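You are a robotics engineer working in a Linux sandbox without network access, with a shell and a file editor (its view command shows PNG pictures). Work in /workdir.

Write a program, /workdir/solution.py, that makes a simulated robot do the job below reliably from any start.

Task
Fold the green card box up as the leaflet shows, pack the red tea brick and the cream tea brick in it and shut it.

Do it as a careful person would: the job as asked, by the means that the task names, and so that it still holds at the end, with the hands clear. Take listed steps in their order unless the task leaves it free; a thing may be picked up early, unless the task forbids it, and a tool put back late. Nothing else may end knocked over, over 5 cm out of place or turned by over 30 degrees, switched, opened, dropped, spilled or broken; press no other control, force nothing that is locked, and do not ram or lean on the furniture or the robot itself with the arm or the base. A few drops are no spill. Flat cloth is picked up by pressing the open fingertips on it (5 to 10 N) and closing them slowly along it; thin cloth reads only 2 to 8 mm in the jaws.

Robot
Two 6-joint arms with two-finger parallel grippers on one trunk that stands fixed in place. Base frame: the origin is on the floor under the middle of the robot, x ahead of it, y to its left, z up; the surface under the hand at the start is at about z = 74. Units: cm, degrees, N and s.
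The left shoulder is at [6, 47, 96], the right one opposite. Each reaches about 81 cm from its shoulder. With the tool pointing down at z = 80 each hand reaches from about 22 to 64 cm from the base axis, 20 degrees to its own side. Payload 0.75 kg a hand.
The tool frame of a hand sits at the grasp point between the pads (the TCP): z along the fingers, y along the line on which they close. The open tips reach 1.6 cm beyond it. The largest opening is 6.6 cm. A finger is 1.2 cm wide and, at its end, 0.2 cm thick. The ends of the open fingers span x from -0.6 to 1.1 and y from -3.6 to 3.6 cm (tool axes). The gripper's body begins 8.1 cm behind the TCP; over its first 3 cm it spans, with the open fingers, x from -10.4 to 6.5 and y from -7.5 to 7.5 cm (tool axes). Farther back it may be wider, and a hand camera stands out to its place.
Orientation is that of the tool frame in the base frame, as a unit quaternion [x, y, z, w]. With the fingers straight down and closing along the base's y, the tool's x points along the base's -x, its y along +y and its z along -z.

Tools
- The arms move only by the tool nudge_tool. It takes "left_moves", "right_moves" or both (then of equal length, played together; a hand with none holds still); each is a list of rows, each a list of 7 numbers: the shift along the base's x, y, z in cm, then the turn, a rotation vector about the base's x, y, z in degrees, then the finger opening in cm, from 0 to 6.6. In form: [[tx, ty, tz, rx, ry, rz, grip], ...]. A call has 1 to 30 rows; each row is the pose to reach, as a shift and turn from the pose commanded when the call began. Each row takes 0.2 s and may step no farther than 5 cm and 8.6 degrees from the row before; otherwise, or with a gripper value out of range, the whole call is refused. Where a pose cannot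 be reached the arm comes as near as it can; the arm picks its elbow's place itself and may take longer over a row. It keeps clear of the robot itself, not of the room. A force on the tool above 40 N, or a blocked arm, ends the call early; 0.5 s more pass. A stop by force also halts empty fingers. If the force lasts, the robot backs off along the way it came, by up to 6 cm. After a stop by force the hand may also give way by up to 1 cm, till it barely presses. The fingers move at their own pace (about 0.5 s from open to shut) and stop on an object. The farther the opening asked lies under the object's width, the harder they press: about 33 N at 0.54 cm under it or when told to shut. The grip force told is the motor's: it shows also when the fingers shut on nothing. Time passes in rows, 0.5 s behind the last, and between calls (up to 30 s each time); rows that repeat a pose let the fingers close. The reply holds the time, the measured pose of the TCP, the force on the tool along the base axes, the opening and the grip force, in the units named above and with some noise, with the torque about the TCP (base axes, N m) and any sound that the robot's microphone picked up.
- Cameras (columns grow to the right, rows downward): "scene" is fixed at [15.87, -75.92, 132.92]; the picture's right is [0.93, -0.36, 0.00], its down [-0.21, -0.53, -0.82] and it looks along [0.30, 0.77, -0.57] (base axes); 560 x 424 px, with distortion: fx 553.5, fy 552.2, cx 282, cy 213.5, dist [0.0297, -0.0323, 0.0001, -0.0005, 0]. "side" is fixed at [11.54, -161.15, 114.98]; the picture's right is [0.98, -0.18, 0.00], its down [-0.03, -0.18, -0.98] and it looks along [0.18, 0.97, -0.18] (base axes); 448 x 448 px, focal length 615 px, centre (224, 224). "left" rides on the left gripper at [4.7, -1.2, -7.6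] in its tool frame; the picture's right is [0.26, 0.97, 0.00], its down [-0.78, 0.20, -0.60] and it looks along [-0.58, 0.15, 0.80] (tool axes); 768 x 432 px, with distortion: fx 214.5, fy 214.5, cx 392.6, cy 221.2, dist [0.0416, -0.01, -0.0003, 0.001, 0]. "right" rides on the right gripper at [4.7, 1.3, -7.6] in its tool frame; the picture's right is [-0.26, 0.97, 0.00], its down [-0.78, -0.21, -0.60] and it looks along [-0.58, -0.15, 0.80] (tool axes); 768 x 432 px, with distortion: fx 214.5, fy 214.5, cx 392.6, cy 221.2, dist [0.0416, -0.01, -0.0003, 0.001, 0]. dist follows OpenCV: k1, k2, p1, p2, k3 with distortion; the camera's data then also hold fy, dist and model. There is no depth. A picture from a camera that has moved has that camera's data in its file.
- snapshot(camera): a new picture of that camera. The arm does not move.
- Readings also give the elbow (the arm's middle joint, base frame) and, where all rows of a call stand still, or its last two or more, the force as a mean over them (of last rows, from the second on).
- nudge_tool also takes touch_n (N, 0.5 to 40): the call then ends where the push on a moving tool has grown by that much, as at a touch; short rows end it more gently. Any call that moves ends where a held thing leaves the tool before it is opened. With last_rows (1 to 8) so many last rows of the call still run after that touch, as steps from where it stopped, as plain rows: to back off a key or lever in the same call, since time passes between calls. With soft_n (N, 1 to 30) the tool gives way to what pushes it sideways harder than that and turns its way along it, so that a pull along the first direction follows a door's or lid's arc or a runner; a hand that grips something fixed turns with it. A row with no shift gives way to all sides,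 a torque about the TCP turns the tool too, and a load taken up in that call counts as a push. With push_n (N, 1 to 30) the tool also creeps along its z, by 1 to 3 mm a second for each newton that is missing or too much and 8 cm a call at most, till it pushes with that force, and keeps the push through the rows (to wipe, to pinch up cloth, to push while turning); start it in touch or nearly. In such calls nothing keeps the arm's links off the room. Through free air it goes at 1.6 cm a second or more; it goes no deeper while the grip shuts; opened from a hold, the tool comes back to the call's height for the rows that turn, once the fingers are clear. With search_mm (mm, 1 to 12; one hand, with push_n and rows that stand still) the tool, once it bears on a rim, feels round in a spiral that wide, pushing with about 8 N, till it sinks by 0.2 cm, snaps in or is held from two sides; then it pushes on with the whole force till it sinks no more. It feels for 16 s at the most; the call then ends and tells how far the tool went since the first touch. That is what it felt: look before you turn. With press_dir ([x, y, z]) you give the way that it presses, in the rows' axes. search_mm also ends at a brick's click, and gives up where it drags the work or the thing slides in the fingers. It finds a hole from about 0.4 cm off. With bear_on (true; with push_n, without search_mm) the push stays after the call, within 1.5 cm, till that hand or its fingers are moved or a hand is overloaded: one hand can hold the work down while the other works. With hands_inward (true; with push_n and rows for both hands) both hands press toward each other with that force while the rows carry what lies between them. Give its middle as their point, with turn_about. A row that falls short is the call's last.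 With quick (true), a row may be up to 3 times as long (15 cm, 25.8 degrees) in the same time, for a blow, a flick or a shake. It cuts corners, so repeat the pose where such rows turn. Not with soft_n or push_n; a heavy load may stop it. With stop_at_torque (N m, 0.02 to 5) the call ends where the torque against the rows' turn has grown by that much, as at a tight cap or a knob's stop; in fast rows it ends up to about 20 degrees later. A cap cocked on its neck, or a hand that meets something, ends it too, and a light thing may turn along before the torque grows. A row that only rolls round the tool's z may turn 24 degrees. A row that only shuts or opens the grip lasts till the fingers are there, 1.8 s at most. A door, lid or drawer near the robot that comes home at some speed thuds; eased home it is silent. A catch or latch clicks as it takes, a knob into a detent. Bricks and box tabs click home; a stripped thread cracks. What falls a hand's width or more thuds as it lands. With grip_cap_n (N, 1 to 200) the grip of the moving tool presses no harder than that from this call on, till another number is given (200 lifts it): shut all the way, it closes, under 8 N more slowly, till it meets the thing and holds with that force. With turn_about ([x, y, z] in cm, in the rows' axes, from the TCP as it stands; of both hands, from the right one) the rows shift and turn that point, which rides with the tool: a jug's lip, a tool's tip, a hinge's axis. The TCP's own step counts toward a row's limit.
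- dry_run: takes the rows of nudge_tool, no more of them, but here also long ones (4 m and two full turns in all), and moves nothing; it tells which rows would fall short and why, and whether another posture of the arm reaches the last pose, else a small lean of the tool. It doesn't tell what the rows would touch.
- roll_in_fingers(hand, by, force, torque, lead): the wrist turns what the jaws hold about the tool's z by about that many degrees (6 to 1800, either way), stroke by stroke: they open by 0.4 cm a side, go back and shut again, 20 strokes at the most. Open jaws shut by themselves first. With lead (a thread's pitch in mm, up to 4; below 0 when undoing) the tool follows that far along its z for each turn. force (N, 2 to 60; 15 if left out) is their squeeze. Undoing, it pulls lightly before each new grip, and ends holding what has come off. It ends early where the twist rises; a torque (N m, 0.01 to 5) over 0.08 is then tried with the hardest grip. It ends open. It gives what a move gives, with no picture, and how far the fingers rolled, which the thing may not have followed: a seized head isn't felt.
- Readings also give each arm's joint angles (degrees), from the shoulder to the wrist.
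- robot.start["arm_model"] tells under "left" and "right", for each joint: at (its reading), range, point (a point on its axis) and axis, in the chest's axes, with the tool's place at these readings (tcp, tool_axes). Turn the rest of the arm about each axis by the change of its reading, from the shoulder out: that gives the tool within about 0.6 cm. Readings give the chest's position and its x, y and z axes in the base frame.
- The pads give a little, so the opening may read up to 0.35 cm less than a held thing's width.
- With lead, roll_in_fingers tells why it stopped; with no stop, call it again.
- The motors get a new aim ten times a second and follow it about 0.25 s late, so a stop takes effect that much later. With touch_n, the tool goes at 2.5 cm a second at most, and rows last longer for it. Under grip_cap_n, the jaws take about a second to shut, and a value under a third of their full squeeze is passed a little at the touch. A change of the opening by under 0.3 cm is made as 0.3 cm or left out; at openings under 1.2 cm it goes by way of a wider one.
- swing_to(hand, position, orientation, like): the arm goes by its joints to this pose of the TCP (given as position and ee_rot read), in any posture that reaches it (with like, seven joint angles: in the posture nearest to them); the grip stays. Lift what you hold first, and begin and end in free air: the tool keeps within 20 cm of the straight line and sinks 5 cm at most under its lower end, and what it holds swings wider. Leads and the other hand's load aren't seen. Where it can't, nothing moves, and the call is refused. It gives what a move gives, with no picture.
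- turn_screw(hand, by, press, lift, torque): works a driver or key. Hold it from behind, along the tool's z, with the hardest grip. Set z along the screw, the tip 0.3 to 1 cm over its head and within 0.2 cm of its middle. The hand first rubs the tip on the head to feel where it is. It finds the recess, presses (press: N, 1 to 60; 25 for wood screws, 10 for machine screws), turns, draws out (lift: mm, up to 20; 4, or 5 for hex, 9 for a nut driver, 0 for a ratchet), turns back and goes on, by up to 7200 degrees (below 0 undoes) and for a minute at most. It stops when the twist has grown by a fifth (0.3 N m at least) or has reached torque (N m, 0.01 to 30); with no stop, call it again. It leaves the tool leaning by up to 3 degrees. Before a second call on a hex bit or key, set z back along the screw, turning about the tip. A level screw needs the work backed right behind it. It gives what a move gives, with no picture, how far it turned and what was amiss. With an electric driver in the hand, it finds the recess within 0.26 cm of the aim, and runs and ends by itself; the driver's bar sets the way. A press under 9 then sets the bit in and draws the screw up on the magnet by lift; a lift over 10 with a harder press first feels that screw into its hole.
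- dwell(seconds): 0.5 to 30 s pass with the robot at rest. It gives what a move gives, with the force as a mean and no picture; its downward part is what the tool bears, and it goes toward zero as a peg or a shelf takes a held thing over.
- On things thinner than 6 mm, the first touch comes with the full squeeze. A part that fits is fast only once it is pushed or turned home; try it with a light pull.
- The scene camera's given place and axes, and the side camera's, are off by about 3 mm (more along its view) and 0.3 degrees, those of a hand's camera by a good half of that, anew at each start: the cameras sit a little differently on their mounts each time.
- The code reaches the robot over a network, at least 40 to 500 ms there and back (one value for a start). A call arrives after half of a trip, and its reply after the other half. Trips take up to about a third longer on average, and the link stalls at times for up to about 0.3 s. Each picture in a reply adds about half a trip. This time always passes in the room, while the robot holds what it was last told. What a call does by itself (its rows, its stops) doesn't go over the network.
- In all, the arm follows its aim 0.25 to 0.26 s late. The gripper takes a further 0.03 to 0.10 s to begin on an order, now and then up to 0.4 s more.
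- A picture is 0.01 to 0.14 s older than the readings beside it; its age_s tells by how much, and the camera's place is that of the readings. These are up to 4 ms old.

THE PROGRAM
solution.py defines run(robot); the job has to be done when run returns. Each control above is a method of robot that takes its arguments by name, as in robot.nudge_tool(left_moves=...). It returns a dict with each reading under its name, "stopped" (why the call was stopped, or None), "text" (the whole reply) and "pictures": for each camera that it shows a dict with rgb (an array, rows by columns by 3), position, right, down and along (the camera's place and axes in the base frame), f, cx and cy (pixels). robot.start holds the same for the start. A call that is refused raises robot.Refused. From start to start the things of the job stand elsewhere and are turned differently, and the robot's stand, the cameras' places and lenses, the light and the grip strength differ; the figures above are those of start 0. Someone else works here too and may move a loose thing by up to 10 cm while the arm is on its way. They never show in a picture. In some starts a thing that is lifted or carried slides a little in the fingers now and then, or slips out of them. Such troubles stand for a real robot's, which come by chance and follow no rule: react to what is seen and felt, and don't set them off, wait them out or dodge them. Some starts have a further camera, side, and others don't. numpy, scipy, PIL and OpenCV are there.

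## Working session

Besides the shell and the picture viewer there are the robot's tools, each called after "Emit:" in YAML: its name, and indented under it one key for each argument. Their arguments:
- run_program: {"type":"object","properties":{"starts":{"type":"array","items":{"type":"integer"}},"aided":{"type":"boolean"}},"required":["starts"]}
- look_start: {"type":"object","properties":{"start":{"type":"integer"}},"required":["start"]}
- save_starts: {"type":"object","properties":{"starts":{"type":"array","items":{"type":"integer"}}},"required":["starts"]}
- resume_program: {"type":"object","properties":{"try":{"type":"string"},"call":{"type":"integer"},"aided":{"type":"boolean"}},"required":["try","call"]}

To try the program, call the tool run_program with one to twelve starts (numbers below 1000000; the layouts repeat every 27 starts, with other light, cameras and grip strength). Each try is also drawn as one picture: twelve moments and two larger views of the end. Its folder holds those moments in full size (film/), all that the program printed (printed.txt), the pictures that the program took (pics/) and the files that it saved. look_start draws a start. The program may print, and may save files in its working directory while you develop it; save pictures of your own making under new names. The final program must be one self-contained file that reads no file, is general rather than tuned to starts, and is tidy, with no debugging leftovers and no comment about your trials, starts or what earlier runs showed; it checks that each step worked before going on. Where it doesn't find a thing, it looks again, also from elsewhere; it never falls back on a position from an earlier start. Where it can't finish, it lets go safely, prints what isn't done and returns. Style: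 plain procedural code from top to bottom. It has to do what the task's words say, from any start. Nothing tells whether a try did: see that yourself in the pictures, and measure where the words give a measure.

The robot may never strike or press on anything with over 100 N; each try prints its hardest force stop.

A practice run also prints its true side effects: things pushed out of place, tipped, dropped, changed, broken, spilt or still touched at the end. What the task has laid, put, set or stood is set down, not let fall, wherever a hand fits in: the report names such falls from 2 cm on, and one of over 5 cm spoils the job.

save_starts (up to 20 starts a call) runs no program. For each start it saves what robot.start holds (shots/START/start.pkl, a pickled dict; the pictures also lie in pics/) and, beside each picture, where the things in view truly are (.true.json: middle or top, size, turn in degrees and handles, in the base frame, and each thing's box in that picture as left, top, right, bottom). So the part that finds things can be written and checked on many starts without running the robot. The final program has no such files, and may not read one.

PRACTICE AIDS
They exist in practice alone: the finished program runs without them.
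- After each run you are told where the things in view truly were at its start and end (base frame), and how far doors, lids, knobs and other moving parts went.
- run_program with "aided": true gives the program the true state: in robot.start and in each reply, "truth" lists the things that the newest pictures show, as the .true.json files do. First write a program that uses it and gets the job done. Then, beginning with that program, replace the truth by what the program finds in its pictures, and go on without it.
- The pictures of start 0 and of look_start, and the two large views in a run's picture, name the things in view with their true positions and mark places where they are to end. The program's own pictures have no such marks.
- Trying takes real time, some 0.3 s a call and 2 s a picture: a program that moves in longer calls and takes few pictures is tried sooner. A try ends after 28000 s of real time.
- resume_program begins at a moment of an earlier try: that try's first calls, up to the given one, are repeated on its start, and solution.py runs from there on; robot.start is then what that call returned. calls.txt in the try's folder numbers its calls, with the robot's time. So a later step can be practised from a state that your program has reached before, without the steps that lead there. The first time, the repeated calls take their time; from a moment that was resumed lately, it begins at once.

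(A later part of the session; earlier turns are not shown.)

```bash
cd /workdir; cat src/40_see.py src/45_room.py src/50_moves.py
```

```text
# ---------------------------------------------------------------- seeing

def take(name):
    picture = NOW['robot'].snapshot(camera=name)['pictures'][name]
    return make_view(name, picture)


def make_view(name, picture):
    """A picture with its camera's data and with the arms' readings."""
    left, _, right = np.linalg.svd(np.column_stack([picture['right'], picture['down'], picture['along']]))
    smooth = cv2.GaussianBlur(picture['rgb'].astype('f4'), (0, 0), 0.7)
    green = (smooth[..., 1] - 0.5 * (smooth[..., 0] + smooth[..., 2])) / (smooth[..., 1] + 12)
    view = dict(name=name, rgb=picture['rgb'], green=green, place=np.array(picture['position'], float), axes=left @ right,
                focal=np.array([picture['f'], picture.get('fy', picture['f'])]), middle=np.array([picture['cx'], picture['cy']]),
                dist=picture.get('dist', np.zeros(5)), joints={hand: read_joints(hand) for hand in HANDS})
    view['hidden'] = robot_mask(view)
    return view


def camera_pose(view, state):
    """The camera's true place and axes, and how it moves with each unknown (turn in rad, shift at the origin)."""
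    name, place, M = view['name'], view['place'], view['axes']
    moves = np.zeros((6, len(state)))
    if name in HANDS:
        p0, M0 = chain(name, view['joints'][name])[:2]
        p1, M1, axis, point = chain(name, view['joints'][name] + state[OFFSET[name]])
        place, M = p1 + M1 @ M0.T @ (place - p0), M1 @ M0.T @ M
        moves[:, OFFSET[name]] = np.vstack([axis.T, np.cross(point, axis).T]) * RAD
    mount = state[MOUNT[name]]
    moves[:, MOUNT[name]] = np.block([[np.zeros((3, 3)), M * RAD], [M, np.cross(place, M.T).T * RAD]])
    if len(state) > len(X):
        moves[:, len(X):] = moves[:, MOUNT[name]]
        mount = mount + state[len(X):]
    return place + M @ mount[:3], M @ turn(mount[3:]), moves


def project(view, camera, points):
    d = (points - camera[0]) @ camera[1]
    x, y = d[..., 0] / np.maximum(d[..., 2], 1e-3), d[..., 1] / np.maximum(d[..., 2], 1e-3)
    k1, k2, p1, p2, k3 = view['dist']
    r2 = np.minimum(x * x + y * y, 4.6)
    bulge = 1 + k1 * r2 + k2 * r2 ** 2 + k3 * r2 ** 3
    return view['middle'] + view['focal'] * np.stack([x * bulge + 2 * p1 * x * y + p2 * (r2 + 2 * x * x),
                                                      y * bulge + p1 * (r2 + 2 * y * y) + 2 * p2 * x * y], -1)


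def block(xs, ys, zs):
    return [(x, y, z) for x in xs for y in ys for z in zs]


def hand_hulls(grip):
    """Corners of convex pieces that hold the fingers and the gripper's body, in tool axes."""
    hulls = []
    for side in (1, -1):
        cuts = [block(xs, side * (grip / 2 + np.array(ys)), [z]) for z, xs, ys in (
            (1.5, (-0.15, 1.05), (-0.08, 0.15)), (-4.0, (-1.3, 2.3), (0.15, 2.2)),
            (-5.2, (-1.5, 3.05), (0.15, 2.6)), (-8.3, (-1.6, 3.05), (0.2, 2.7)))]
        hulls += [cuts[0] + cuts[1], cuts[1] + cuts[2] + cuts[3]]
    hulls += [block((-3.0, 3.0), (-7.5, 7.5), (-8.1, -11.0)), block((-3.0, 3.0), (-4.0, 4.0), (-11.0, -20.0)),
              block((-10.4, -3.0), (-2.5, 2.5), (-8.6, -14.5)), block((3.0, 6.5), (-2.8, 2.8), (-7.4, -12.0))]
    return [np.array(hull) for hull in hulls]


def robot_mask(view):
    """Where the robot's own parts may be in the picture."""
    camera, hulls = camera_pose(view, X), []
    for hand in HANDS:
        p, M, _, point = chain(hand, view['joints'][hand] + X[OFFSET[hand]])
        pieces = [p + hull @ M.T for hull in hand_hulls(opening(hand))]
        cube = np.array(block(*[(-3.0, 3.0)] * 3))
        links = [np.vstack([a + cube, b + cube]) for a, b in (point[1:3], point[2:4])]
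        hulls += pieces[:4] if hand == view['name'] else pieces + links
    mask = np.zeros(view['green'].shape, 'u1')
    for hull in hulls:
        i, j = np.triu_indices(len(hull), 1)
        f = np.linspace(0, 1, 7)[:, None, None]
        points = (hull[i] * (1 - f) + hull[j] * f).reshape(-1, 3)
        points = points[(points - camera[0]) @ camera[1][:, 2] > 0.3]
        if len(points) > 2:
            cv2.fillConvexPoly(mask, cv2.convexHull(np.clip(project(view, camera, points), -3000, 3000).astype('i4')), 1)
    return cv2.dilate(mask, np.ones((9, 9), 'u1'))


def edges_in_view(view, state):
    """The cut edges that the camera sees: their panel, pixel, outward normal and its change with each unknown."""
    camera = camera_pose(view, state)
    turns, shifts = panel_frames(state)
    eye = np.einsum('kji,kj->ki', turns, camera[0] - shifts)
    face = np.sign(eye[:, 2]) * CARD / 2
    own = turns[EDGE_PANEL]
    points = np.einsum('nij,nj->ni', own, np.column_stack([EDGE_POINT, face[EDGE_PANEL]])) + shifts[EDGE_PANEL]
    out = np.einsum('nij,nj->ni', own[:, :, :2], EDGE_OUT)
    pixels = project(view, camera, points)
    slope = (project(view, camera, points[:, None] + 0.01 * np.eye(3)) - pixels[:, None]) / 0.01
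    normal = np.einsum('ni,nij->nj', np.cross(own[:, :, 2], out), slope)[:, ::-1] * [-1, 1]
    normal /= np.linalg.norm(normal, axis=1, keepdims=True) + 1e-9
    width = np.einsum('ni,nij,nj->n', out, slope, normal)
    normal *= np.sign(width)[:, None]
    seen = ((points - camera[0]) @ camera[1][:, 2] > 1.5) & (np.abs(width) > 0.9)
    seen &= (pixels > 3).all(1) & (pixels < np.array(view['green'].shape[::-1]) - 4).all(1)
    seen[seen] = view['hidden'][pixels[seen, 1].astype(int), pixels[seen, 0].astype(int)] == 0
    for k, name in enumerate(NAMES):
        local = (points - shifts[k]) @ turns[k]
        near, far = eye[k, 2] - face[k], local[:, 2] - face[k]
        behind = np.flatnonzero(seen & (EDGE_PANEL != k) & (far * near < -0.02 * abs(near)))
        if len(behind):
            crossing = eye[k, :2] + (local[behind, :2] - eye[k, :2]) * (near / (near - far[behind]))[:, None]
            seen[behind[inside(PANELS[name][3], crossing)]] = False
    moves = -camera[2]
    moves[3:5, :2] = np.eye(2)
    moves[:, 2] = np.r_[EZ, np.cross(shifts[0], EZ)] * RAD
    for k, name in enumerate(NAMES[1:], 1):
        axis = turns[k] @ [*PANELS[name][2], 0]
        moves[:, 2 + k] = np.r_[axis, np.cross(shifts[k] + turns[k] @ [*PANELS[name][1], 0], axis)] * RAD
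    pull = np.einsum('nij,nj->ni', slope[seen], normal[seen])
    change = np.hstack([np.cross(points[seen], pull), pull]) @ moves
    change[:, 3:17] *= MOVED_BY[EDGE_PANEL[seen]]
    return EDGE_PANEL[seen], pixels[seen], normal[seen], change


def find_edges(view, pixels, normal, reach):
    """How far along each normal the green ends, and whether it does so within reach."""
    step = 0.5 if reach.max() < 12 else 1.0
    k = round(1.5 / step)
    along = np.arange(-reach.max() - 2.5, reach.max() + 2.6, step)
    line = (pixels[:, None] + along[None, :, None] * normal[:, None]).astype('f4')
    green = cv2.remap(view['green'], line[..., 0], line[..., 1], cv2.INTER_LINEAR, borderMode=cv2.BORDER_REPLICATE)
    hidden = cv2.remap(view['hidden'], line[..., 0], line[..., 1], cv2.INTER_NEAREST, borderValue=1) > 0
    fall, along = green[:, :-2 * k] - green[:, 2 * k:], along[k:-k]
    fall[hidden[:, :-2 * k] | hidden[:, 2 * k:]] = 0
    peak = (fall >= np.roll(fall, 1, 1)) & (fall > np.roll(fall, -1, 1)) & (fall > 0.05) & (green[:, :-2 * k] > 0.075)
    score = np.where(peak & (np.abs(along) <= reach[:, None]), np.minimum(fall, 0.125), 0)
    score *= np.exp(-0.7 * (along / reach[:, None]) ** 2)
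    best, rows = np.clip(score.argmax(1), 1, len(along) - 2), np.arange(len(pixels))
    a, b, c = fall[rows, best - 1], fall[rows, best], fall[rows, best + 1]
    return along[best] + step * np.clip(0.5 * (a - c) / np.minimum(a - 2 * b + c, -1e-6), -0.5, 0.5), score[rows, best] > 0


def fit(view, guess):
    """Fits the model's edges to one picture. Gives the state, its covariance, and the edges met and seen."""
    prior = np.r_[X, np.zeros(6)]
    cov = np.diag(np.r_[np.zeros(len(X)), [0.03] * 3, [0.08] * 3] ** 2)
    cov[:len(X), :len(X)] = COV
    weight = np.linalg.inv(cov)
    state, info = np.r_[guess, np.zeros(6)], weight
    for share in (1, 0.7, 0.5, 0.3, 0.15, 0.07, 0, 0):
        panel, pixels, normal, change = edges_in_view(view, state)
        if len(panel) < 10:
            return X, COV, np.zeros(len(NAMES)), np.ones(len(NAMES))
        reach = np.clip(2.2 * share * np.sqrt(((change @ cov) * change).sum(1)), 3, 50)
        offset, found = find_edges(view, pixels, normal, reach)
        step, spread = np.zeros(len(state)), np.maximum(reach / 4, 0.6)
        for _ in range(4):
            trust = found / (1 + ((offset - change @ step) / spread) ** 2) ** 2 / (2 * spread) ** 2
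            info = change.T @ (trust[:, None] * change) + weight
            step = np.linalg.solve(info, change.T @ (trust * offset) - weight @ (state - prior))
        state = state + step
    met = found & (np.abs(offset - change @ step) < 1.2)
    return (state[:len(X)], np.linalg.inv(info)[:len(X), :len(X)],
            np.bincount(panel[met], minlength=len(NAMES)), np.bincount(panel, minlength=len(NAMES)))


def update(view, tries=6):
    """Improves what is known by a picture, if the model fits it."""
    chance, spread, best = np.random.default_rng(0), np.linalg.cholesky(COV), None
    for k in range(tries):
        result = fit(view, X + (spread @ chance.normal(size=len(X)) if k else 0))
        if best is None or result[2].sum() > best[2].sum():
            best = result
        if best[2].sum() > 0.75 * best[3].sum():
            break
    good = best[2].sum() > max(0.45 * best[3].sum(), 15)
    if good:
        X[:], COV[:] = best[0], (best[1] + best[1].T) / 2
    NOW['fit'] = best[2], best[3]
    return good


def doubt(index, by):
    """Allows for a change in part of the state."""
    index = np.arange(len(X))[index]
    COV[index, index] += np.square(by)


# ---------------------------------------------------------------- keeping clear

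PLATE = np.array([17.0, 83.0])  # how far ahead and how high the robot's own stand reaches
BODY = np.array([[(-1.5, -4.0, -8.1), (3.0, 4.0, -4.5)], [(-3.0, -7.5, -11.0), (3.0, 7.5, -8.1)],
                 [(-3.0, -4.0, -23.0), (3.0, 4.0, -11.0)], [(-10.4, -2.5, -14.5), (-3.0, 2.5, -8.6)],
                 [(3.0, -2.8, -12.0), (6.5, 2.8, -7.4)]])
BODY_POINTS = np.array([point for low, high in BODY for point in block(*np.linspace(low, high, 3).T)])
SHUT_FINGERS = np.array([[(-0.5, -1.0, -1.0), (1.4, 1.0, 0.5)], [(-1.0, -1.8, -3.0), (2.1, 1.8, -1.0)],
                         [(-1.4, -2.5, -8.1), (3.0, 2.5, -3.0)]])


def gap_to_body(pose, points, boxes=BODY):
    """How far the nearest of some points is from a gripper's body."""
    local = ((points - pose[0]) @ pose[1])[:, None]
    return np.linalg.norm(local - np.clip(local, boxes[:, 0], boxes[:, 1]), axis=2).min(initial=99)


def raised_card(angles=()):
    """Points along the edges of the card that stand up from the table, with some creases at other angles."""
    turns, shifts = panel_frames(state_with(angles))
    points = np.einsum('nij,nj->ni', turns[EDGE_PANEL, :, :2], EDGE_POINT) + shifts[EDGE_PANEL]
    return points[points[:, 2] > TABLE + 1]


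def forearm(hand, pose):
    return np.linspace(*chain(hand, joints(hand, *pose[:2]))[3][2:4], 7)


def gap_between(hand, pose, other_pose):
    """How far apart the two arms are."""
    poses = {hand: pose, other(hand): other_pose}
    bodies = [poses[name][0] + BODY_POINTS @ poses[name][1].T for name in HANDS]
    links = [forearm(name, poses[name]) for name in HANDS]
    return min(np.linalg.norm(links[0][:, None] - links[1], axis=2).min() - 7,
               *(min(gap_to_body(poses[name], bodies[1 - k]), gap_to_body(poses[name], links[1 - k]) - 3.5)
                 for k, name in enumerate(HANDS)))


def other(hand):
    return HANDS[1 - HANDS.index(hand)]


def room(hand, way, other_way=()):
    """What a way has to spare, in cm or in pairs of degrees; below 0 it will not do."""
    points = np.vstack([p + BODY_POINTS @ M.T for p, M, *_ in way])
    spare = [margin(hand, way) / 2, np.linalg.norm(np.maximum(points[:, ::2] - PLATE, 0), axis=1).min() - 1.8,
             points[:, 2].min() - TABLE - 0.8]
    if min(spare) > 0:
        spare += [gap_between(hand, pose, other_pose) - 2.5 for pose in way for other_pose in other_way]
    return min(spare)
# ---------------------------------------------------------------- simple moves

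TIP = np.array([0.35, 0.0, 1.74])  # the fingers' ends in tool axes, when shut
EYE = np.array([4.7, 0.0, -7.6])
SIGHT = np.array([-0.58, 0.0, 0.81])
SAFE = TABLE + 14


def tip_of(side, grip):
    """The end of one finger's inner face, in tool axes."""
    return TIP + EY * side * grip / 2


def own_way(hand, p):
    """The azimuth from a hand's shoulder to a place."""
    d = p - ARM[hand]['shoulder']
    return np.arctan2(d[1], d[0]) / RAD


def rise(hand, height=SAFE):
    """Draws the hand up, and back toward its shoulder as far as its reach asks."""
    p, M, _ = aimed(hand)
    if p[2] < height:
        goal = np.array([p[0], p[1], height])
        while joints(hand, goal, M)[2] < JOINT_LOW[2]:
            goal = goal - heading(own_way(hand, goal)) * 0.5
        go(hand, goal, push=(0, 0, 0), pace=2.5)


def park(hand):
    rise(hand)
    side = 1 if hand == 'left' else -1
    p = np.array([30, 30 * side, TABLE + 24])
    swing(hand, p, leaning(own_way(hand, p), 0), 6.6)


def look_at(hand, target, distance, skew=0, roll=0, tilt=0):
    """Brings a hand's camera over a place, leaning as far as its reach asks, and takes a picture."""
    while tilt < 60:
        M = leaning(own_way(hand, target) + skew, tilt, roll)
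        p = target - M @ (EYE + SIGHT * distance)
        p[2] = max(p[2], TABLE + 8)
        if margin(hand, [(p, M)]) > 3:
            break
        tilt += 3
    swing(hand, p, M, 6.6)
    return take(hand)




def drag(hand, spot, goal):
    """Presses the fingertips on a spot of the flat card and draws it to a goal."""
    M = leaning(own_way(hand, spot), 0)
    while margin(hand, [(p - M @ TIP, M) for p in (spot, goal)]) < 3 and M[2, 2] < -0.7:
        M = turn(np.cross(heading(own_way(hand, spot)), EZ) * 4) @ M
    ARM[hand]['spot'] = TIP
    swing(hand, spot - M @ TIP + EZ * 5, M, 3.0)
    go(hand, spot - M @ TIP, push=-EZ * 6)
    go(hand, goal - M @ TIP, push=-EZ * 6 + unit(goal - spot) * 2, pace=1.0)
    go(hand, push=(0, 0, 0), rest=0)
    shift(hand, EZ * 6)
```

```bash
cd /workdir; cat src/60_fold.py src/62_ears.py src/65_carry.py
```

```text
# ---------------------------------------------------------------- folding panels that lie on the table

# panel: the middle of its crease, the way out to its edge, its width
STRIPS = {'flap': ((-23.8, 0), (-1, 0), 3.2), 'inner': ((11.36, 0), (1, 0), 4.39)}
for tag, sign in SIGN.items():
    STRIPS['side' + tag] = ((0, sign * 7.65), (0, sign), 4.15)
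    STRIPS['wing' + tag] = ((-18.4, sign * 7.2), (0, sign), 3.35)
MOST_LEAN = 42


def ray(angle):
    return np.array([np.cos(angle * RAD), np.sin(angle * RAD)])


def slope(name):
    """The angle between a panel and the table."""
    return sum(X[ANGLE[part]] for part in (('front', 'top', 'inner') if name == 'inner' else (name,)))


def across(out, lean, style):
    """Tool axes with the jaws across a crease. The fingers lean inward, and tilt along the crease as the style says."""
    (cos, sin), (flip, tilt) = ray(lean), style
    opens = out * cos + EZ * sin
    return turn(opens * tilt) @ axes(out * sin - EZ * cos, flip * opens)


def corner(style):
    """How much lower than the middle of a tilted fingertip its corner lies."""
    return 0.5 * abs(np.sin(style[1] * RAD))


def straddle(name, style, inset, lean, grip, lift=0.0):
    """Tool pose with one fingertip on the card inside a crease and the other, leaning up from it, outside."""
    (u, v), out, _ = STRIPS[name]
    out = toward(*out, 0)
    M = across(out, lean, style)
    height = CARD + lift + 0.2 * max(np.sin(lean * RAD), 0)
    return at(u, v, height) - out * inset - M @ tip_of(-style[0], grip) - across(out, lean, (1, 0))[:, 2] * corner(style), M, grip


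def astride(name, style, angle, radius, grip):
    """Tool pose with the fingers on either face of a panel, their tips at a radius from its crease."""
    (u, v), out, _ = STRIPS[name]
    out, (cos, sin) = toward(*out, 0), ray(angle)
    M = across(out, angle - 90, style)
    return at(u, v, CARD / 2) + (out * cos + EZ * sin) * (radius + corner(style)) - M @ TIP, M, grip


def best_style(hand, way_for):
    """The way round of the jaws and the least tilt that leave a way room enough: that room, and the style."""
    best = None
    for tilt in (0, 10, -10, 18, -18, 25, -25, 32, -32):
        for flip in (1, -1):
            spare = min(room(hand, way_for((flip, tilt))), 1.5) - 0.02 * abs(tilt)
            best = (spare, (flip, tilt)) if best is None or spare > best[0] else best
        if best[0] > 1.3 - 0.02 * abs(tilt):
            break
    return best


def fingertip(hand, side):
    p, M = tool(hand)
    return p + M @ tip_of(side, opening(hand))


def feel_flat_edge(hand, name, style, inset, grip):
    """Rolls on the outer fingertip, which stands on the table, till the inner one lands. Gives that lean."""
    lean, lowest = -(CARD / grip) / RAD - 3, np.inf
    for _ in range(9):
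        ARM[hand]['spot'] = tip_of(0, grip)
        go(hand, *straddle(name, style, inset, lean, grip, -CARD - grip * np.sin(lean * RAD)), push=-EZ * 6)
        height = fingertip(hand, style[0])[2]
        if height > lowest + 0.025:
            break
        lean, lowest = lean + 1, min(lowest, height)
    return lean - max(height - lowest, 0) / grip / RAD


def prise(hand, name, style):
    """Grips from the card inside the crease to the panel's edge, and turns the hand up about the inner fingertip."""
    (u, v), out, width = STRIPS[name]
    out, rest, flip = toward(*out, 0), slope(name), style[0]
    flat = rest < 4
    inset = min(5.8 - width * np.cos(rest * RAD), 1.2 + rest / 16, 2.4)
    lean, span = -5.5 if flat else -1, inset + width * np.cos(rest * RAD)
    go(hand, *straddle(name, style, inset, lean, span + 0.7, width * np.sin(rest * RAD) + 0.9), pace=2.0)
    settle(hand)
    if flat:
        lean = feel_flat_edge(hand, name, style, inset, span + 0.7)
    ARM[hand]['spot'] = tip_of(-flip, span)
    go(hand, *straddle(name, style, inset, lean, span + 0.7), push=-EZ * 3, rest=0)
    go(hand, push=-EZ * 16, rest=0)
    lean -= 0.45
    go(hand, *straddle(name, style, inset, lean, span - 0.2)[:2], width - 1.4, push=-EZ * 17 - out * 3,
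       grip_cap_n=14 if rest < 20 else 12)
    caught=(opening(hand), round(fingertip(hand,flip)[2]-fingertip(hand,-flip)[2],2))
    follow(hand, [(*straddle(name, style, inset, lean + (MOST_LEAN - lean) * f, span - 0.2 + (width - span) * f)[:2], None)
                  for f in np.linspace(0, 1, 10)[1:]], spin=6)
    note(hand, f'prise {name} rest {rest:.0f} a {inset:.1f} lean {lean:.1f} span {span:.2f} got {caught}->{opening(hand)} f {NOW["reply"][hand+"_finger_force"]}', name)
    inset = (at(u, v, 0) - fingertip(hand, -flip)) @ out
    follow(hand, [straddle(name, style, inset, lean, grip) for lean, grip in
                  zip(np.linspace(MOST_LEAN, 30, 5), np.linspace(opening(hand), 6.2, 5))],
           push=-EZ * 5, grip_cap_n=200, rest=0)
    follow(hand, [straddle(name, style, inset, 30, 6.2, 0.5)], push=(0, 0, 0), rest=0)
    follow(hand, [straddle(name, style, inset, 30, 6.2, 5), over(name, style)], pace=2.0, spin=7)


def over(name, style):
    return straddle(name, style, 3.0, 0, 6.6, 6)


def bending(name, style, inset, angle):
    """Tool pose with one fingertip planted inside a crease and the other on the panel's outer face."""
    radius, (cos, sin) = 0.62 * min(STRIPS[name][2], inset), ray(angle)
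    span, height = inset + radius * cos + sin * CARD / 2, radius * sin - (1 + cos) * CARD / 2
    return straddle(name, style, inset, np.arctan2(height, span) / RAD, min(np.hypot(span, height), 6.6))


def bend(hand, name, style, goal):
    """Turns a raised panel on about its crease, well past upright, since it springs back."""
    rest, width = slope(name), STRIPS[name][2]
    inset = min(width + 0.6, 5.9 - width * np.cos(rest * RAD))
    go(hand, *straddle(name, style, inset, 5, 6.6, 4), pace=2.0)
    settle(hand, 0.2)
    ARM[hand]['spot'] = tip_of(-style[0], 4)
    go(hand, *straddle(name, style, inset, 5, 6.6), push=-EZ * 3, rest=0)
    go(hand, push=-EZ * 14, rest=0)
    follow(hand, [bending(name, style, inset, angle) for angle in np.linspace(rest, goal, 14)], push=-EZ * 18, rest=3)
    note(hand, f'bend {name} rest {rest:.0f} g {opening(hand)} f {NOW["reply"][hand+"_finger_force"]} tips {local(fingertip(hand,-style[0]))} {local(fingertip(hand,style[0]))} want {goal}', name)
    NOW['robot'].dwell(seconds=10)
    follow(hand, [bending(name, style, inset, angle) for angle in np.linspace(goal, 0.6 * goal - 5, 6)[1:]]
           + [straddle(name, style, inset, 12, 6.6)], push=-EZ * 5, rest=0)
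    go(hand, *straddle(name, style, inset, 12, 6.6, 0.5), push=(0, 0, 0), rest=0)
    follow(hand, [straddle(name, style, inset, 12, 6.6, 4.5), over(name, style)], pace=2.0, spin=7)


def strip_way(name, style):
    return [straddle(name, style, inset, lean, 5) for inset, lean in ((1.2, -5), (1.2, 20), (2.7, MOST_LEAN), (4.2, 30))]


def fold_strip(hand, name, goal, enough):
    """Bends a panel up to an angle, so that it springs back to no less than enough."""
    style = best_style(hand, lambda style: strip_way(name, style))[1]
    rise(hand, TABLE + 9)
    swing(hand, *over(name, style))
    for attempt in range(9):
        look(hand)
        if slope(name) >= enough or attempt == 8:
            return
        if slope(name) < 36:
            prise(hand, name, style)
        else:
            bend(hand, name, style, goal)

# ---------------------------------------------------------------- holding the card down, folding the ears

PIN_SPOTS = {'right': [(13.5, 0), (14, -5.5), (14, 5.5), (9, -4), (2, -1)],
             'left': [(-2, 0), (-9, 0), (-14, 0), (-14, 5), (-20, 0)]}


def plan_pin(hand, spots, other_way):
    """The best way for a hand to press its shut fingers on one of some spots while the other works: room and pose."""
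    best, card = (-np.inf, None), raised_card()
    for k, (u, v) in enumerate(spots):
        for tilt in range(0, 43, 6):
            for roll in (0, 155, -155, 90, -90):
                M = leaning(own_way(hand, at(u, v, 0)), tilt, roll)
                p = at(u, v, CARD + 0.5 * np.sin(tilt * RAD) * abs(np.cos(roll * RAD))) - M @ TIP
                most = min(1.5, margin(hand, [(p, M), (p - M[:, 2] * 6, M)]) / 2 - 1) - 0.1 * k - 0.005 * tilt
                if most > best[0]:
                    spare = min(most, room(hand, [(p, M)], other_way),
                                3 * gap_to_body((p, M), card, np.vstack([BODY, SHUT_FINGERS])) - 1)
                    best = (spare, (p, M, 0.0)) if spare > best[0] else best
    return best


def pin(hand, pose, force):
    p, M, grip = pose
    rise(hand, TABLE + 10)
    swing(hand, p - M[:, 2] * 3 + EZ * 6, M, grip)
    ARM[hand]['spot'] = TIP
    follow(hand, [(p - M[:, 2] * 3 + EZ * 2, M, grip), (p + EZ * 0.5, M, grip)], pace=2.0, rest=0)
    go(hand, p, push=-EZ * force)


def unpin(hand):
    go(hand, push=(0, 0, 0), rest=0)
    shift(hand, EZ * 6 - aimed(hand)[1][:, 2] * 4, pace=2.0)


def pinching(name, spot, along, flip, grip, angles, back=0.0):
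    """Tool pose with the fingers on either face of a panel; spot and along are given on the flat blank."""
    place, own = on_panel(name, spot, angles)
    M = axes(own @ [*along, 0], flip * own[:, 2])
    return place - M @ (TIP + EZ * back), M, grip


def on_ear(name, style, angle, grip, back=0.0):
    (u, v), (flip, lean) = PANELS[name][1], style
    along = ray(lean)[::-1] * np.sign([u, -v])
    return pinching(name, (u + 3.0 * np.sign(u), 10.0 * np.sign(v)), along, flip, grip, {name: angle}, back)


def plan_ear(name):
    """Which hand folds an ear, how, and where the other one holds the card down; first comes the room it has."""
    plans = []
    for hand in HANDS:
        for style in [(flip, lean) for lean in (0, 8, -8, 16, -16) for flip in (1, -1)]:
            way = [on_ear(name, style, angle, 0) for angle in range(0, 151, 30)] + [on_ear(name, style, 0, 0, 5)]
            plans.append((min(room(hand, way), 2) - 0.02 * abs(style[1]), hand, style, way))
    plans = sorted(plans, key=lambda plan: -plan[0])[:3]
    for k, (spare, hand, style, way) in enumerate(plans):
        pin_spare, pose = plan_pin(other(hand), PIN_SPOTS[other(hand)], way) if spare > 0 else (spare, None)
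        plans[k] = min(spare, pin_spare), hand, style, pose
    return max(plans, key=lambda plan: plan[0])


def fold_ear(hand, name, style, goal, seconds=10):
    """Pinches an ear from above and rolls it round its crease."""
    rest = X[ANGLE[name]]
    rise(hand, TABLE + 9)
    swing(hand, *on_ear(name, style, rest, 2.4, 5))
    go(hand, *on_ear(name, style, rest, 2.4, 2.2))
    settle(hand, 0.2)
    go(hand, *on_ear(name, style, rest, 2.4))
    go(hand, grip=0)
    caught=opening(hand)
    follow(hand, [on_ear(name, style, angle, 0) for angle in np.linspace(rest, goal, 20)[1:]], spin=8, rest=4)
    note(hand, f'ear {name} got {caught}->{opening(hand)} want {goal}', name); tell(hand)
    NOW['robot'].dwell(seconds=seconds)
    back = 0.62 * goal - 3
    follow(hand, [on_ear(name, style, angle, 0) for angle in np.linspace(goal, back, 9)[1:]], spin=8, rest=0)
    go(hand, grip=2.4)
    go(hand, *on_ear(name, style, back, 2.4, 5), pace=2.0)
# ---------------------------------------------------------------- moving the box

def with_box_at(pose, function, *arguments):
    """What a function would give if the box stood at another pose."""
    own = X[:3].copy()
    X[:3] = pose
    result = function(*arguments)
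    X[:3] = own
    return result


def slide(hand, name, goal):
    """Takes the box by a raised side and slides it to another pose."""
    angle, start = X[ANGLE[name]], X[:3].copy()
    count = int(max(np.linalg.norm(goal[:2] - start[:2]) / 1.5, abs(goal[2] - start[2]) / 5)) + 2
    poses = np.linspace(start, goal, count)
    style = best_style(hand, lambda style: [with_box_at(pose, astride, name, style, angle, 1.8, 0) for pose in poses])[1]
    rise(hand, TABLE + 8)
    swing(hand, *astride(name, style, angle, 7, 3))
    settle(hand, 0.3)
    go(hand, *astride(name, style, angle, 1.8, 3))
    go(hand, grip=0)
    follow(hand, [with_box_at(pose, astride, name, style, angle, 1.8, 0) for pose in poses[1:]])
    X[:3] = goal
    go(hand, grip=3)
    go(hand, *astride(name, style, angle, 7, 3), pace=2.0)
```

```bash
cd /workdir; cat src/70_front.py src/75_bricks.py src/80_lid.py; cat dev/h.py dev/exp.py solution.py
```

```text
# ---------------------------------------------------------------- the double front wall

WALL = ('front', 'top', 'inner')
# the three angles to go through while creasing the top of the wall, each with its push along u and h
HEM = (((55, 8, 7), (-3, -7)), ((55, 14, 12), (-9, -12)), ((52, 30, 11), (-10, -12)), ((40, 58, 11), (-10, -10)),
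       ((6, 106, 10), (-7, -3)), ((3, 60, 5), (3, -8)), ((0, 64, 14), (11, -7)), ((0, 68, 32), (13, -7)),
       ((0, 70, 52), (13, -7)), ((8, 54, 21), (0, 0)))


def on_edge(style, angle, back=0.0):
    """Tool pose with the outer fingertip against the front panel's edge, the panel raised as a whole to an angle."""
    M = across(toward(1, 0, 0), -15, style)
    cos, sin = ray(angle) * (8.83 + back)
    return at(6.92 + cos, 0, sin + corner(style)) - M @ tip_of(style[0], 5), M, 5.0


def on_inner_wall(style, angles, grip, back=0.0):
    """Tool pose with the fingers on either face of the inner wall."""
    place = on_panel('inner', (13.7 + corner(style), 0), dict(zip(WALL, angles)))[0]
    M = across(toward(1, 0, 0), max(sum(angles), 36) - 90, style)
    return place - M @ TIP - across(toward(1, 0, 0), sum(angles) - 90, (1, 0))[:, 2] * back, M, grip


def behind_wall(style, angle, back=0.0):
    """Tool pose with the open jaws round the front panel, the outer finger behind the front wall."""
    M = across(toward(1, 0, 0), -30, style)
    cos, sin = ray(max(angle, 55))
    apex = on_panel('front', (11.4, 0), dict(front=angle))[0]
    tip = apex + toward(sin, 0, -cos) * CARD / 2 - toward(cos, 0, sin) * 1.5 + toward(back, 0, 0)
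    tip += toward(cos, 0, sin) / sin * max(TABLE + 0.25 - tip[2], 0)
    return tip + EZ * corner(style) - M @ tip_of(style[0], 6.6), M, 6.6


def compass(style, u, h):
    """Tool pose with the inner fingertip at a place and the outer one, lower down, behind the upright front wall."""
    span, drop = 7.15 - u, max(h - np.interp(h, (1.9, 3.0, 4.8, 7.0), (1.3, 1.6, 2.7, 3.5)), 0)
    grip, M = np.hypot(span, drop), across(toward(1, 0, 0), -np.arctan2(drop, span) / RAD, style)
    return at(u, 0, h + corner(style)) - M @ tip_of(-style[0], grip), M, grip


def rolling(style, curl):
    """The same with the inner fingertip on the inner wall, which is curled over by an angle."""
    inner = np.interp(curl, (65, 90, 140, 160, 180), (21, 42, 48, 80, 105))
    u, h = np.array([6.92, 4.24]) + ray(90 + curl - inner) * 0.68 + ray(90 + curl) * 3.0 + ray(curl) * CARD / 2
    return compass(style, u, h)


def clamping(style, grip, lean=0.0, height=1.6):
    """Tool pose with the fingers on either side of the double wall."""
    M = across(toward(1, 0, 0), lean, style)
    return at(6.58, 0, height + corner(style)) - M @ TIP, M, grip


def lift_front(hand, style):
    """Presses a fingertip against the edge of the front panel and carries it up and over."""
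    rest = max(X[ANGLE['front']] - 8, 0)
    p, M, grip = on_edge(style, rest, 0.9)
    rise(hand, TABLE + 9)
    swing(hand, p + EZ * 6, M, grip)
    go(hand, p + EZ * 0.8)
    settle(hand)
    ARM[hand]['spot'] = tip_of(style[0], grip)
    if rest < 3:
        go(hand, p, push=-EZ * 3)
        go(hand, *on_edge(style, 0), push=toward(-9, 0, -1.5))
        go(hand, *on_edge(style, 3), push=toward(-8, 0, 2), rest=0)
        go(hand, *on_edge(style, 18), push=toward(-8, 0, 1), pace=0.6, rest=0)
        tell(hand,'18'); peek('',(hand,))
    follow(hand, [on_edge(style, angle, np.interp(angle, (25, 62), (0, -1.2))) for angle in np.linspace(25, 62, 8)],
           push=toward(-3, 0, 0), pace=1.0)
    tell(hand,'62'); peek('',(hand,))
    go(hand, *on_edge(style, 35, 2), push=(0, 0, 0))


def hem(hand, style):
    """Pinches the inner wall and works both creases of the wall's top; the way it pushes picks the one that gives."""
    angles = np.array([X[ANGLE[name]] for name in WALL])
    go(hand, *on_inner_wall(style, angles, 2.0, 3.5))
    settle(hand, 0.2)
    go(hand, *on_inner_wall(style, angles, 2.0))
    go(hand, grip=0)
    ARM[hand]['spot'] = TIP + EZ * 2
    for goal, (u, h) in HEM:
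        follow(hand, [on_inner_wall(style, step, 0) for step in np.linspace(angles, goal, 6)[1:]],
               push=toward(u, 0, h), spin=6)
        angles = goal
        peek(str(goal),(hand,))
    go(hand, grip=2.4)
    go(hand, *on_inner_wall(style, angles, 2.4, 4))


def raise_front(hand, style):
    """Pushes the front wall upright from behind and brings the other finger over the inner wall."""
    rest = X[ANGLE['front']]
    p, M, grip = behind_wall(style, rest, 1.0)
    follow(hand, [(p - M[:, 2] * 8, M, grip), (p + EZ * 0.3, M, grip)])
    settle(hand, 0.2)
    ARM[hand]['spot'] = tip_of(style[0], grip)
    go(hand, *behind_wall(style, rest), push=toward(-3, 0, 0))
    for start, goal in ((rest, 30), (30, 60), (60, 87)):
        cos, sin = ray(goal)
        follow(hand, [behind_wall(style, angle) for angle in np.linspace(start, goal, 4)[1:]],
               push=toward(-5 * sin - 2 * cos, 0, 3 * cos), pace=0.8, rest=0)
    tell(hand,'87'); peek('',(hand,))
    ARM[hand]['spot'] = TIP
    follow(hand, [compass(style, 2.0, 8.0), compass(style, 3.0, 8.6)], pace=0.8, push=toward(-3, 0, 0))


def roll(hand, style):
    """Curls the inner wall over the ears with one fingertip."""
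    follow(hand, [compass(style, 3.8, 7.0)], pace=0.4)
    curl = 65
    for goal, (u, h) in ((95, (-1, -6)), (115, (0, -10)), (130, (0, -8)), (150, (0, -4)), (172, (0, -3))):
        follow(hand, [rolling(style, step) for step in np.linspace(curl, goal, 4)[1:]], push=toward(u, 0, h), pace=0.4)
        curl = goal
        tell(hand,f'{goal}'); print('   ',local(fingertip(hand,-style[0])),heard(),end=' '); peek('',(hand,))
        for force in (13, 17, 21):
            if goal == 130 and fingertip(hand, -style[0])[2] > TABLE + 3.3:
                go(hand, push=-EZ * force)
                tell(hand,f'{force}'); peek('',(hand,))
        if goal == 95:
            unpin(other(hand))
            shift(other(hand), toward(-8, 0, 3))


def latch(hand, style):
    """Squeezes the double wall and strokes the inner one down till the tabs click into their slots."""
    heard_before = NOW['clicks']
    for squeeze in (16, 22, 200, 13, 19):
        go(hand, *clamping(style, 1.7, -3, 2.4), push=(0, 0, 0))
        go(hand, grip=0, grip_cap_n=squeeze, rest=3)
        tell(hand,f'sq {squeeze}'); print(heard(),end=''); peek('',(hand,))
        go(hand, *clamping(style, 0, 0, 2.2), push=-EZ * 14, rest=0)
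        go(hand, *clamping(style, 0, 18, 1.2), push=-EZ * 19, spin=3)
        tell(hand,f'stroke'); print(heard(),end=''); peek('',(hand,))
        go(hand, grip=1.7, grip_cap_n=200, push=(0, 0, 0))
        if NOW['clicks'] > heard_before:
            return True
    return False
# ---------------------------------------------------------------- the tea bricks

BRICK = np.array([9.0, 4.4, 1.7])
BEDS = (-2.6, 2.6)  # where the bricks' middles go along u


def on_brick(brick, style, grip, lift=0.0):
    """Tool pose with the fingers on the long sides of a brick (x, y, yaw) that is some way above the table."""
    M = across(heading(brick[2] - 90), 0, style)
    return np.array([*brick[:2], TABLE + 0.4 + corner(style) + lift]) - M @ TIP, M, grip


def bed(k):
    return np.array([*at(BEDS[k], 1.3, 0)[:2], X[2] + 90])


def carry_way(brick, goal, style):
    poses = np.linspace(brick, goal, 6)
    return ([on_brick(brick, style, 0)] + [on_brick(pose, style, 0, 4.9) for pose in poses] + [on_brick(goal, style, 0, CARD)])


def plan_carry(hand, brick, goal):
    best = None
    for half_turn in (0, 180):
        start = np.array([*brick[:2], goal[2] + wrap(brick[2] + half_turn - goal[2])])
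        spare, style = best_style(hand, lambda style: carry_way(start, goal, style))
        spare -= abs(start[2] - goal[2]) / 1000
        best = (spare, start, style) if best is None or spare > best[0] else best
    return best


def carry(hand, brick, goal, style):
    rise(hand, TABLE + 10)
    swing(hand, *on_brick(brick, style, 6.6, 5))
    settle(hand, 0.25)
    go(hand, *on_brick(brick, style, 6.6))
    go(hand, grip=0, grip_cap_n=14)
    near = goal + (brick - goal) * min(19 / np.linalg.norm((brick - goal)[:2]), 1)
    follow(hand, [on_brick(brick, style, 0, 2.4)] + [on_brick(pose, style, 0, 2.4) for pose in np.linspace(brick, near, 4)[1:]]
           + [on_brick(pose, style, 0, 5.1) for pose in np.linspace(near, goal, 5)], carrying=True)
    settle(hand, 0.15)
    go(hand, *on_brick(goal, style, 0, CARD), push=-EZ * 2, pace=0.8, carrying=True)
    go(hand, grip=BRICK[1] + 0.6, grip_cap_n=200, push=(0, 0, 0))
    go(hand, *on_brick(goal, style, BRICK[1] + 0.6, 7), pace=1.0)
# ---------------------------------------------------------------- the back wall and the lid

def holding_flap(flip, back, flap, grip, away=0.0):
    """Tool pose with the fingers on either face of the flap."""
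    return pinching('flap', (-25.3, 0), (1, 0), flip, grip, dict(back=back, lid=0, flap=flap), away)


def behind_lid(back, lid, away=0.0, ahead=0.0, depth=None):
    """Tool pose with the shut fingers against the lid's outer face: at its end while it is low, then near its crease."""
    end, own = on_panel('lid', (-23.8, 0), dict(back=back, lid=lid))
    tilt = np.interp(back + lid, (25, 70, 120, 180), (22, 36, 36, 25))
    depth = np.interp(back + lid, (72, 100), (2.5, 7.3)) if depth is None else depth
    M, (cos, sin) = leaning(X[2], tilt), ray(max(back + lid, 104 - tilt))
    out = toward(-sin, 0, -cos)
    tip = end + toward(cos, 0, -sin) * depth + out * (CARD / 2 + 0.6 * abs(out @ M[:, 0]) + away)
    return tip + toward(ahead, 0, 0) - M @ TIP, M, 0.0


def hold_front(hand, style):
    rise(hand, TABLE + 10)
    swing(hand, *clamping(style, 3.2, 0, 7.5))
    settle(hand, 0.3)
    go(hand, *clamping(style, 3.2, 0, 1.2))
    go(hand, grip=0)
    ARM[hand]['spot'] = TIP
    go(hand, *clamping(style, 0, 5, 1.2), push=-EZ * 7)


def let_go_front(hand, style):
    go(hand, *clamping(style, 3.2, 0, 1.2), push=(0, 0, 0))
    go(hand, *clamping(style, 3.2, 0, 7.5))


def lift_lid(hand, flip):
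    """Lifts the lid and the back wall by the flap."""
    flap = X[ANGLE['flap']]
    rise(hand, TABLE + 9)
    swing(hand, *holding_flap(flip, 0, flap, 3, 5))
    settle(hand, 0.3)
    go(hand, *holding_flap(flip, 0, flap, 3))
    go(hand, grip=0)
    ARM[hand]['spot'] = TIP
    for back in (12, 24, 36, 48):
        cos, sin = ray(back)
        go(hand, *holding_flap(flip, back, flap + (88 - flap) * back / 48, 0),
           push=toward(2 * sin - 3 * cos, 0, 2 * cos + 3 * sin), rest=0)
    tell(hand,'48'); peek('',(hand,'side','scene'))
    NOW['robot'].dwell(seconds=5)
    go(hand, *holding_flap(flip, 28, flap - 3, 0), push=(0, 0, 0))
    go(hand, grip=3.5)
    go(hand, *holding_flap(flip, 28, flap - 3, 3.5, 5))


def push_back_up(hand):
    """Gets behind the lid and pushes till the back wall stands."""
    back, lid = X[ANGLE['back']] - 4, X[ANGLE['lid']]
    p, M, grip = behind_lid(back, lid, 2.0)
    rise(hand, p[2] + 10)
    swing(hand, p + EZ * 9, M, grip)
    go(hand, p)
    ARM[hand]['spot'] = TIP
    follow(hand, [behind_lid(back + (92 - back) * f, lid + 12 * f, ahead=0.8 * f) for f in np.linspace(0, 1, 14)])
    tell(hand,'90'); peek('',(hand,'side','scene'))


def raise_back(hand):
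    lid = X[ANGLE['lid']]
    push_back_up(hand)
    NOW['robot'].dwell(seconds=10)
    follow(hand, [behind_lid(back, lid) for back in np.linspace(90, 48, 8)] + [behind_lid(48, lid, 1.5)])
    shift(hand, EZ * 8)


def plan_fence(hand):
    """The best way for a hand to stand before the front wall, clear of the lid's sweep: room and pose."""
    card = np.vstack([raised_card(dict(back=90, lid=lid)) for lid in range(20, 91, 10)])
    other_way, best = [behind_lid(90, 50), behind_lid(90, 90), behind_lid(90, 90, depth=2.0)], (-np.inf, None)
    for skew in (0, 20, 40, 60, 80):
        for tilt in (18, 26, 34, 42):
            for roll in (0, 45, -45, 90, -90, 135, -135):
                M = leaning(own_way(hand, at(8, 0, 0)) + skew, tilt, roll)
                p = at(8.1, 0, 0.4) - M @ TIP
                most = min(1.5, margin(hand, [(p, M), (p - M[:, 2] * 6, M)]) / 2 - 1) - 0.005 * tilt
                if most > best[0]:
                    spare = min(most, gap_to_body((p, M), card) - 1, room(hand, [(p, M)], other_way))
                    best = (spare, (p, M, 0.0)) if spare > best[0] else best
    return best


def shut(hand):
    """Pushes the lid up, over and home."""
    start = X[ANGLE['lid']] + 12
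    push_back_up(hand)
    for goal in (35, 50, 60, 70, 80, 90):
        follow(hand, [behind_lid(90, lid, ahead=1.0) for lid in np.linspace(start, goal, 3)[1:]], pace=1.0)
        start = goal
        tell(hand,f'{goal}'); print(heard(),end=''); peek('',(hand,'side','scene'))
    go(hand, *behind_lid(90, 90, depth=2.0), push=toward(2, 0, -5), pace=1.0)
    tell(hand,f'slid'); print(heard(),end=''); peek('',(hand,'side'))
    go(hand, push=-EZ * 12, rest=4)
    tell(hand,f'press'); print(heard(),end=''); peek('',(hand,'side'))
    go(hand, push=(0, 0, 0))
    shift(hand, EZ * 2, pace=0.4); peek('',(hand,'side'))
    shift(hand, EZ * 10)
"""dev harness: loads src/*.py into one namespace"""
import sys,glob,pickle,time; sys.path.insert(0,'/workdir/dev')
for _f in sorted(glob.glob('/workdir/src/*.py')): exec(compile(open(_f).read(),_f,'exec'))
from rec import Rec,read,unpack,pack
import lib
np.set_printoptions(precision=2,suppress=True,linewidth=200)
TN={'front':'front wall','top':'wall top','inner':'inner wall','back':'back wall','lid':'lid','flap':'lid flap'}
for m,w in (('+','right'),('-','left')): TN.update({'side'+m:w+' side','front ear'+m:w+' front ear','back ear'+m:w+' back ear','wing'+m:w+' lid wing'})
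SHORT={n:n.replace('front ear','fe').replace('back ear','be').replace('side','s').replace('wing','w') for n in NAMES}
def true_state(truth,x=None):
    """box state from truth (nan where not listed)"""
    th=lib.tstate(truth); s=np.full(17,np.nan)
    for n,t in TN.items():
        if t in th: s[ANGLE[n]]=th[t]['now']
    P=[(PANELS[n][1],th[TN[n]]['pivot']) for n in ('front','back','side+','side-') if TN[n] in th]
    if '' in th: P.append(((0,0),th['']['centre']))
    if len(P)>=2:
        a=np.array([complex(*p[0]) for p in P]); b=np.array([complex(*p[1][:2]) for p in P])
        r=((b-b.mean())*(a-a.mean()).conj()).sum(); r/=abs(r); c=b.mean()-r*a.mean(); s[:3]=c.real,c.imag,np.degrees(np.angle(r))
    return s,(th['']['tilt'],th['']['centre'][2]) if '' in th else None
def fmt(s): return f"({s[0]:.2f},{s[1]:.2f},{s[2]:.1f}) "+' '.join(f"{SHORT[n]}={s[ANGLE[n]]:.0f}" for n in NAMES[1:] if abs(s[ANGLE[n]])>=1.5)
def peek(tag='',cams=('scene',),use=False):
    s=np.full(17,np.nan); t=None
    for c in cams:
        r=NOW['robot'].snapshot(camera=c); s1,t1=true_state(r['truth']); s=np.where(np.isnan(s),s1,s); t=t or t1
    print(f"#{NOW['robot'].n} {tag} TRUE",fmt(s),'' if t is None or (t[0]==0 and t[1]<74.25) else f'tilt {t}')
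    if use: X[:17]=np.where(np.isnan(s),X[:17],s)
    return s
def local(p): return turn(EZ*X[2]).T@(p-at(0,0,0))
def tell(h,tag=''):
    p,M=tool(h); a=aimed(h); B=turn(EZ*X[2]).T; r=NOW['reply']
    print(f"#{NOW['robot'].n} {tag} {h[0]} tcp {local(p)} miss {B@(p-a[0])} rot {(B@turn_of(M@a[1].T)).round(1)} F {(B@r[h+'_ft_force']).round(0)} g {r[h+'_grip_width']} {r[h+'_finger_force']}",r['stopped'] or '')
def draw(view,state,sc=1):
    im=cv2.resize(np.ascontiguousarray(view['rgb'][:,:,::-1]),None,fx=sc,fy=sc,interpolation=cv2.INTER_CUBIC); m=cv2.resize(view['hidden'],None,fx=sc,fy=sc)
    im[(m>0)&(cv2.erode(m,np.ones((3,3),'u1'))==0)]=(255,128,0)
    for p in (edges_in_view(view,state)[1]+0.5)*sc-0.5: cv2.circle(im,(int(p[0]*16),int(p[1]*16)),16,(0,0,255),-1,cv2.LINE_AA,4)
    return im
import copy
def snap_state(): return copy.deepcopy((X,COV,ARM,{k:(pack(v) if k=='reply' else v) for k,v in NOW.items() if k not in ('robot','view','views')}))
def set_state(st):
    X[:],COV[:]=st[:2]
    for h in HANDS: ARM[h].clear(); ARM[h].update({'unsure':np.eye(6)*0.2,**copy.deepcopy(st[2][h])})
    NOW.update(copy.deepcopy(st[3]))
def mark(name):
    n=NOW['robot'].n; print(f'== mark {name} call {n}')
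    with open('marks.pkl','ab') as f: pickle.dump((name,n,snap_state()),f)
def restore(robot,run,name):
    _,n,st=[m for m in read(run,'marks.pkl') if (m[0]==name if isinstance(name,str) else m[1]<=name)][-1]
    n=n if isinstance(name,str) else name
    set_state(st); NOW['robot']=Rec(robot,n)
_send=send
def send(*a,**k):
    r=_send(*a,**k)
    if not r: print(f"#{NOW['robot'].n} !! ended early:",NOW['reply']['stopped'],[v for k,v in NOW['reply'].items() if 'out of reach' in k])
    if not r and NOW.get('strict',True) and 'force' in (NOW['reply']['stopped'] or ''): raise SystemExit
    with open('marks.pkl','ab') as f: pickle.dump((NOW['robot'].n,NOW['robot'].n,snap_state()),f)
    return r
def ang(name,cam='left'):
    r=NOW['robot'].snapshot(camera=cam); s=true_state(r['truth'])[0]; X[:17]=np.where(np.isnan(s),X[:17],s); return s[ANGLE[name]]
def look(hand):
    peek('look',(hand,),use=True)
def note(hand,text,name=None):
    if name:
        r=NOW['robot'].snapshot(camera=hand); t=true_state(r['truth'])[0]; text+=" is "+"/".join(f"{t[ANGLE[n]]:.0f}" for n in (('front','top','inner') if name=='inner' else (name,)))
    print(f"#{NOW['robot'].n}",text)
def calibrate():
    s=true_state(NOW['robot'].start['truth'])[0]
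    X[:17]=np.nan_to_num(s); COV[:17,:17]=np.diag(np.r_[.03,.03,.1,[.05]*14]**2)
    for h,o in (('right','left'),('left','right')):
        park(o)
        for u,d,skew,roll,tilt in ((0,20,0,0,0),(4,19,-25,80,20),(-4,19,25,-80,20)):
            update(look_at(h,at(u,0,0),d,skew,roll,tilt))

def heard(): return [l for l in NOW['reply']['text'].split('\n') if any(w in l for w in ('sound','click','hear','thud','micro'))]
def offline(run,name):
    _,n,st=[m for m in read(run,'marks.pkl') if (m[0]==name if isinstance(name,str) else m[1]<=name)][-1]; set_state(st)
from h import *
def cupping(flip,back,lid,away=0.0,ahead=0.0,depth=None,grip=6.6,lean=None):
    end, own = on_panel('lid', (-23.8, 0), dict(back=back, lid=lid))
    lean = np.interp(back + lid, (45, 100, 160, 180), (25, 40, 40, 32)) if lean is None else lean
    depth = np.interp(back + lid, (72, 100, 150), (2.5, 7.3, 8.6)) if depth is None else depth
    M, (cos, sin) = across(toward(1,0,0), lean, (flip,0)), ray(max(back + lid, 113 - lean))
    out = toward(-sin, 0, -cos)
    tip = end + toward(cos, 0, -sin) * depth + out * (CARD / 2 + 0.15 + away)
    return tip + toward(ahead, 0, 0) - M @ tip_of(flip,grip), M, grip
def full(tag,cams=('side','scene','right','left')):
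    print(heard(),end=''); return peek(tag,cams,use=True)
import sys; sys.path.insert(0,'/workdir/dev')
from exp import *
def run(robot):
    restore(robot,69,587); hand='left'; R='right'; flip=-1; M=aimed(R)[1]; cams=('side','right','scene')
    full('start',cams)
    for (u,h),lid in (((6.1,6.0),73),((6.1,5.3),78)):
        go(R,at(u,0,h)-M@TIP,push=toward(-5,0,-2),pace=0.5); tell(R)
        go(hand,*cupping(flip,90,lid,grip=5.0),push=toward(5,0,-5)); full(f'{h}',cams)
    go(hand,push=toward(5,0,-8))
    go(R,at(8,0,6)-M@TIP,push=(0,0,0),pace=0.5); full('off',cams); mark('in')
    follow(R,[(at(10,0,5)-M@TIP,M,0),(at(9.5,0,1)-M@TIP,M,0)]); go(R,at(8.1,0,0.4)-M@TIP,push=(0,0,-10))
    for lid,f in ((85,8),(90,12),(92,20)):
        go(hand,*cupping(flip,90,lid,grip=5.2),push=toward(4,0,-f)); tell(hand); full(f'{lid}',cams)
    mark('shut')
    r=NOW['robot'].dwell(seconds=10)
    go(hand,push=(0,0,0)); shift(hand,toward(-0.5,0,1.5),pace=0.3); full('rel',cams)
    shift(hand,toward(-2,0,8)); full('free',cams); unpin(R); NOW['robot'].dwell(seconds=10); full('end',cams)
```

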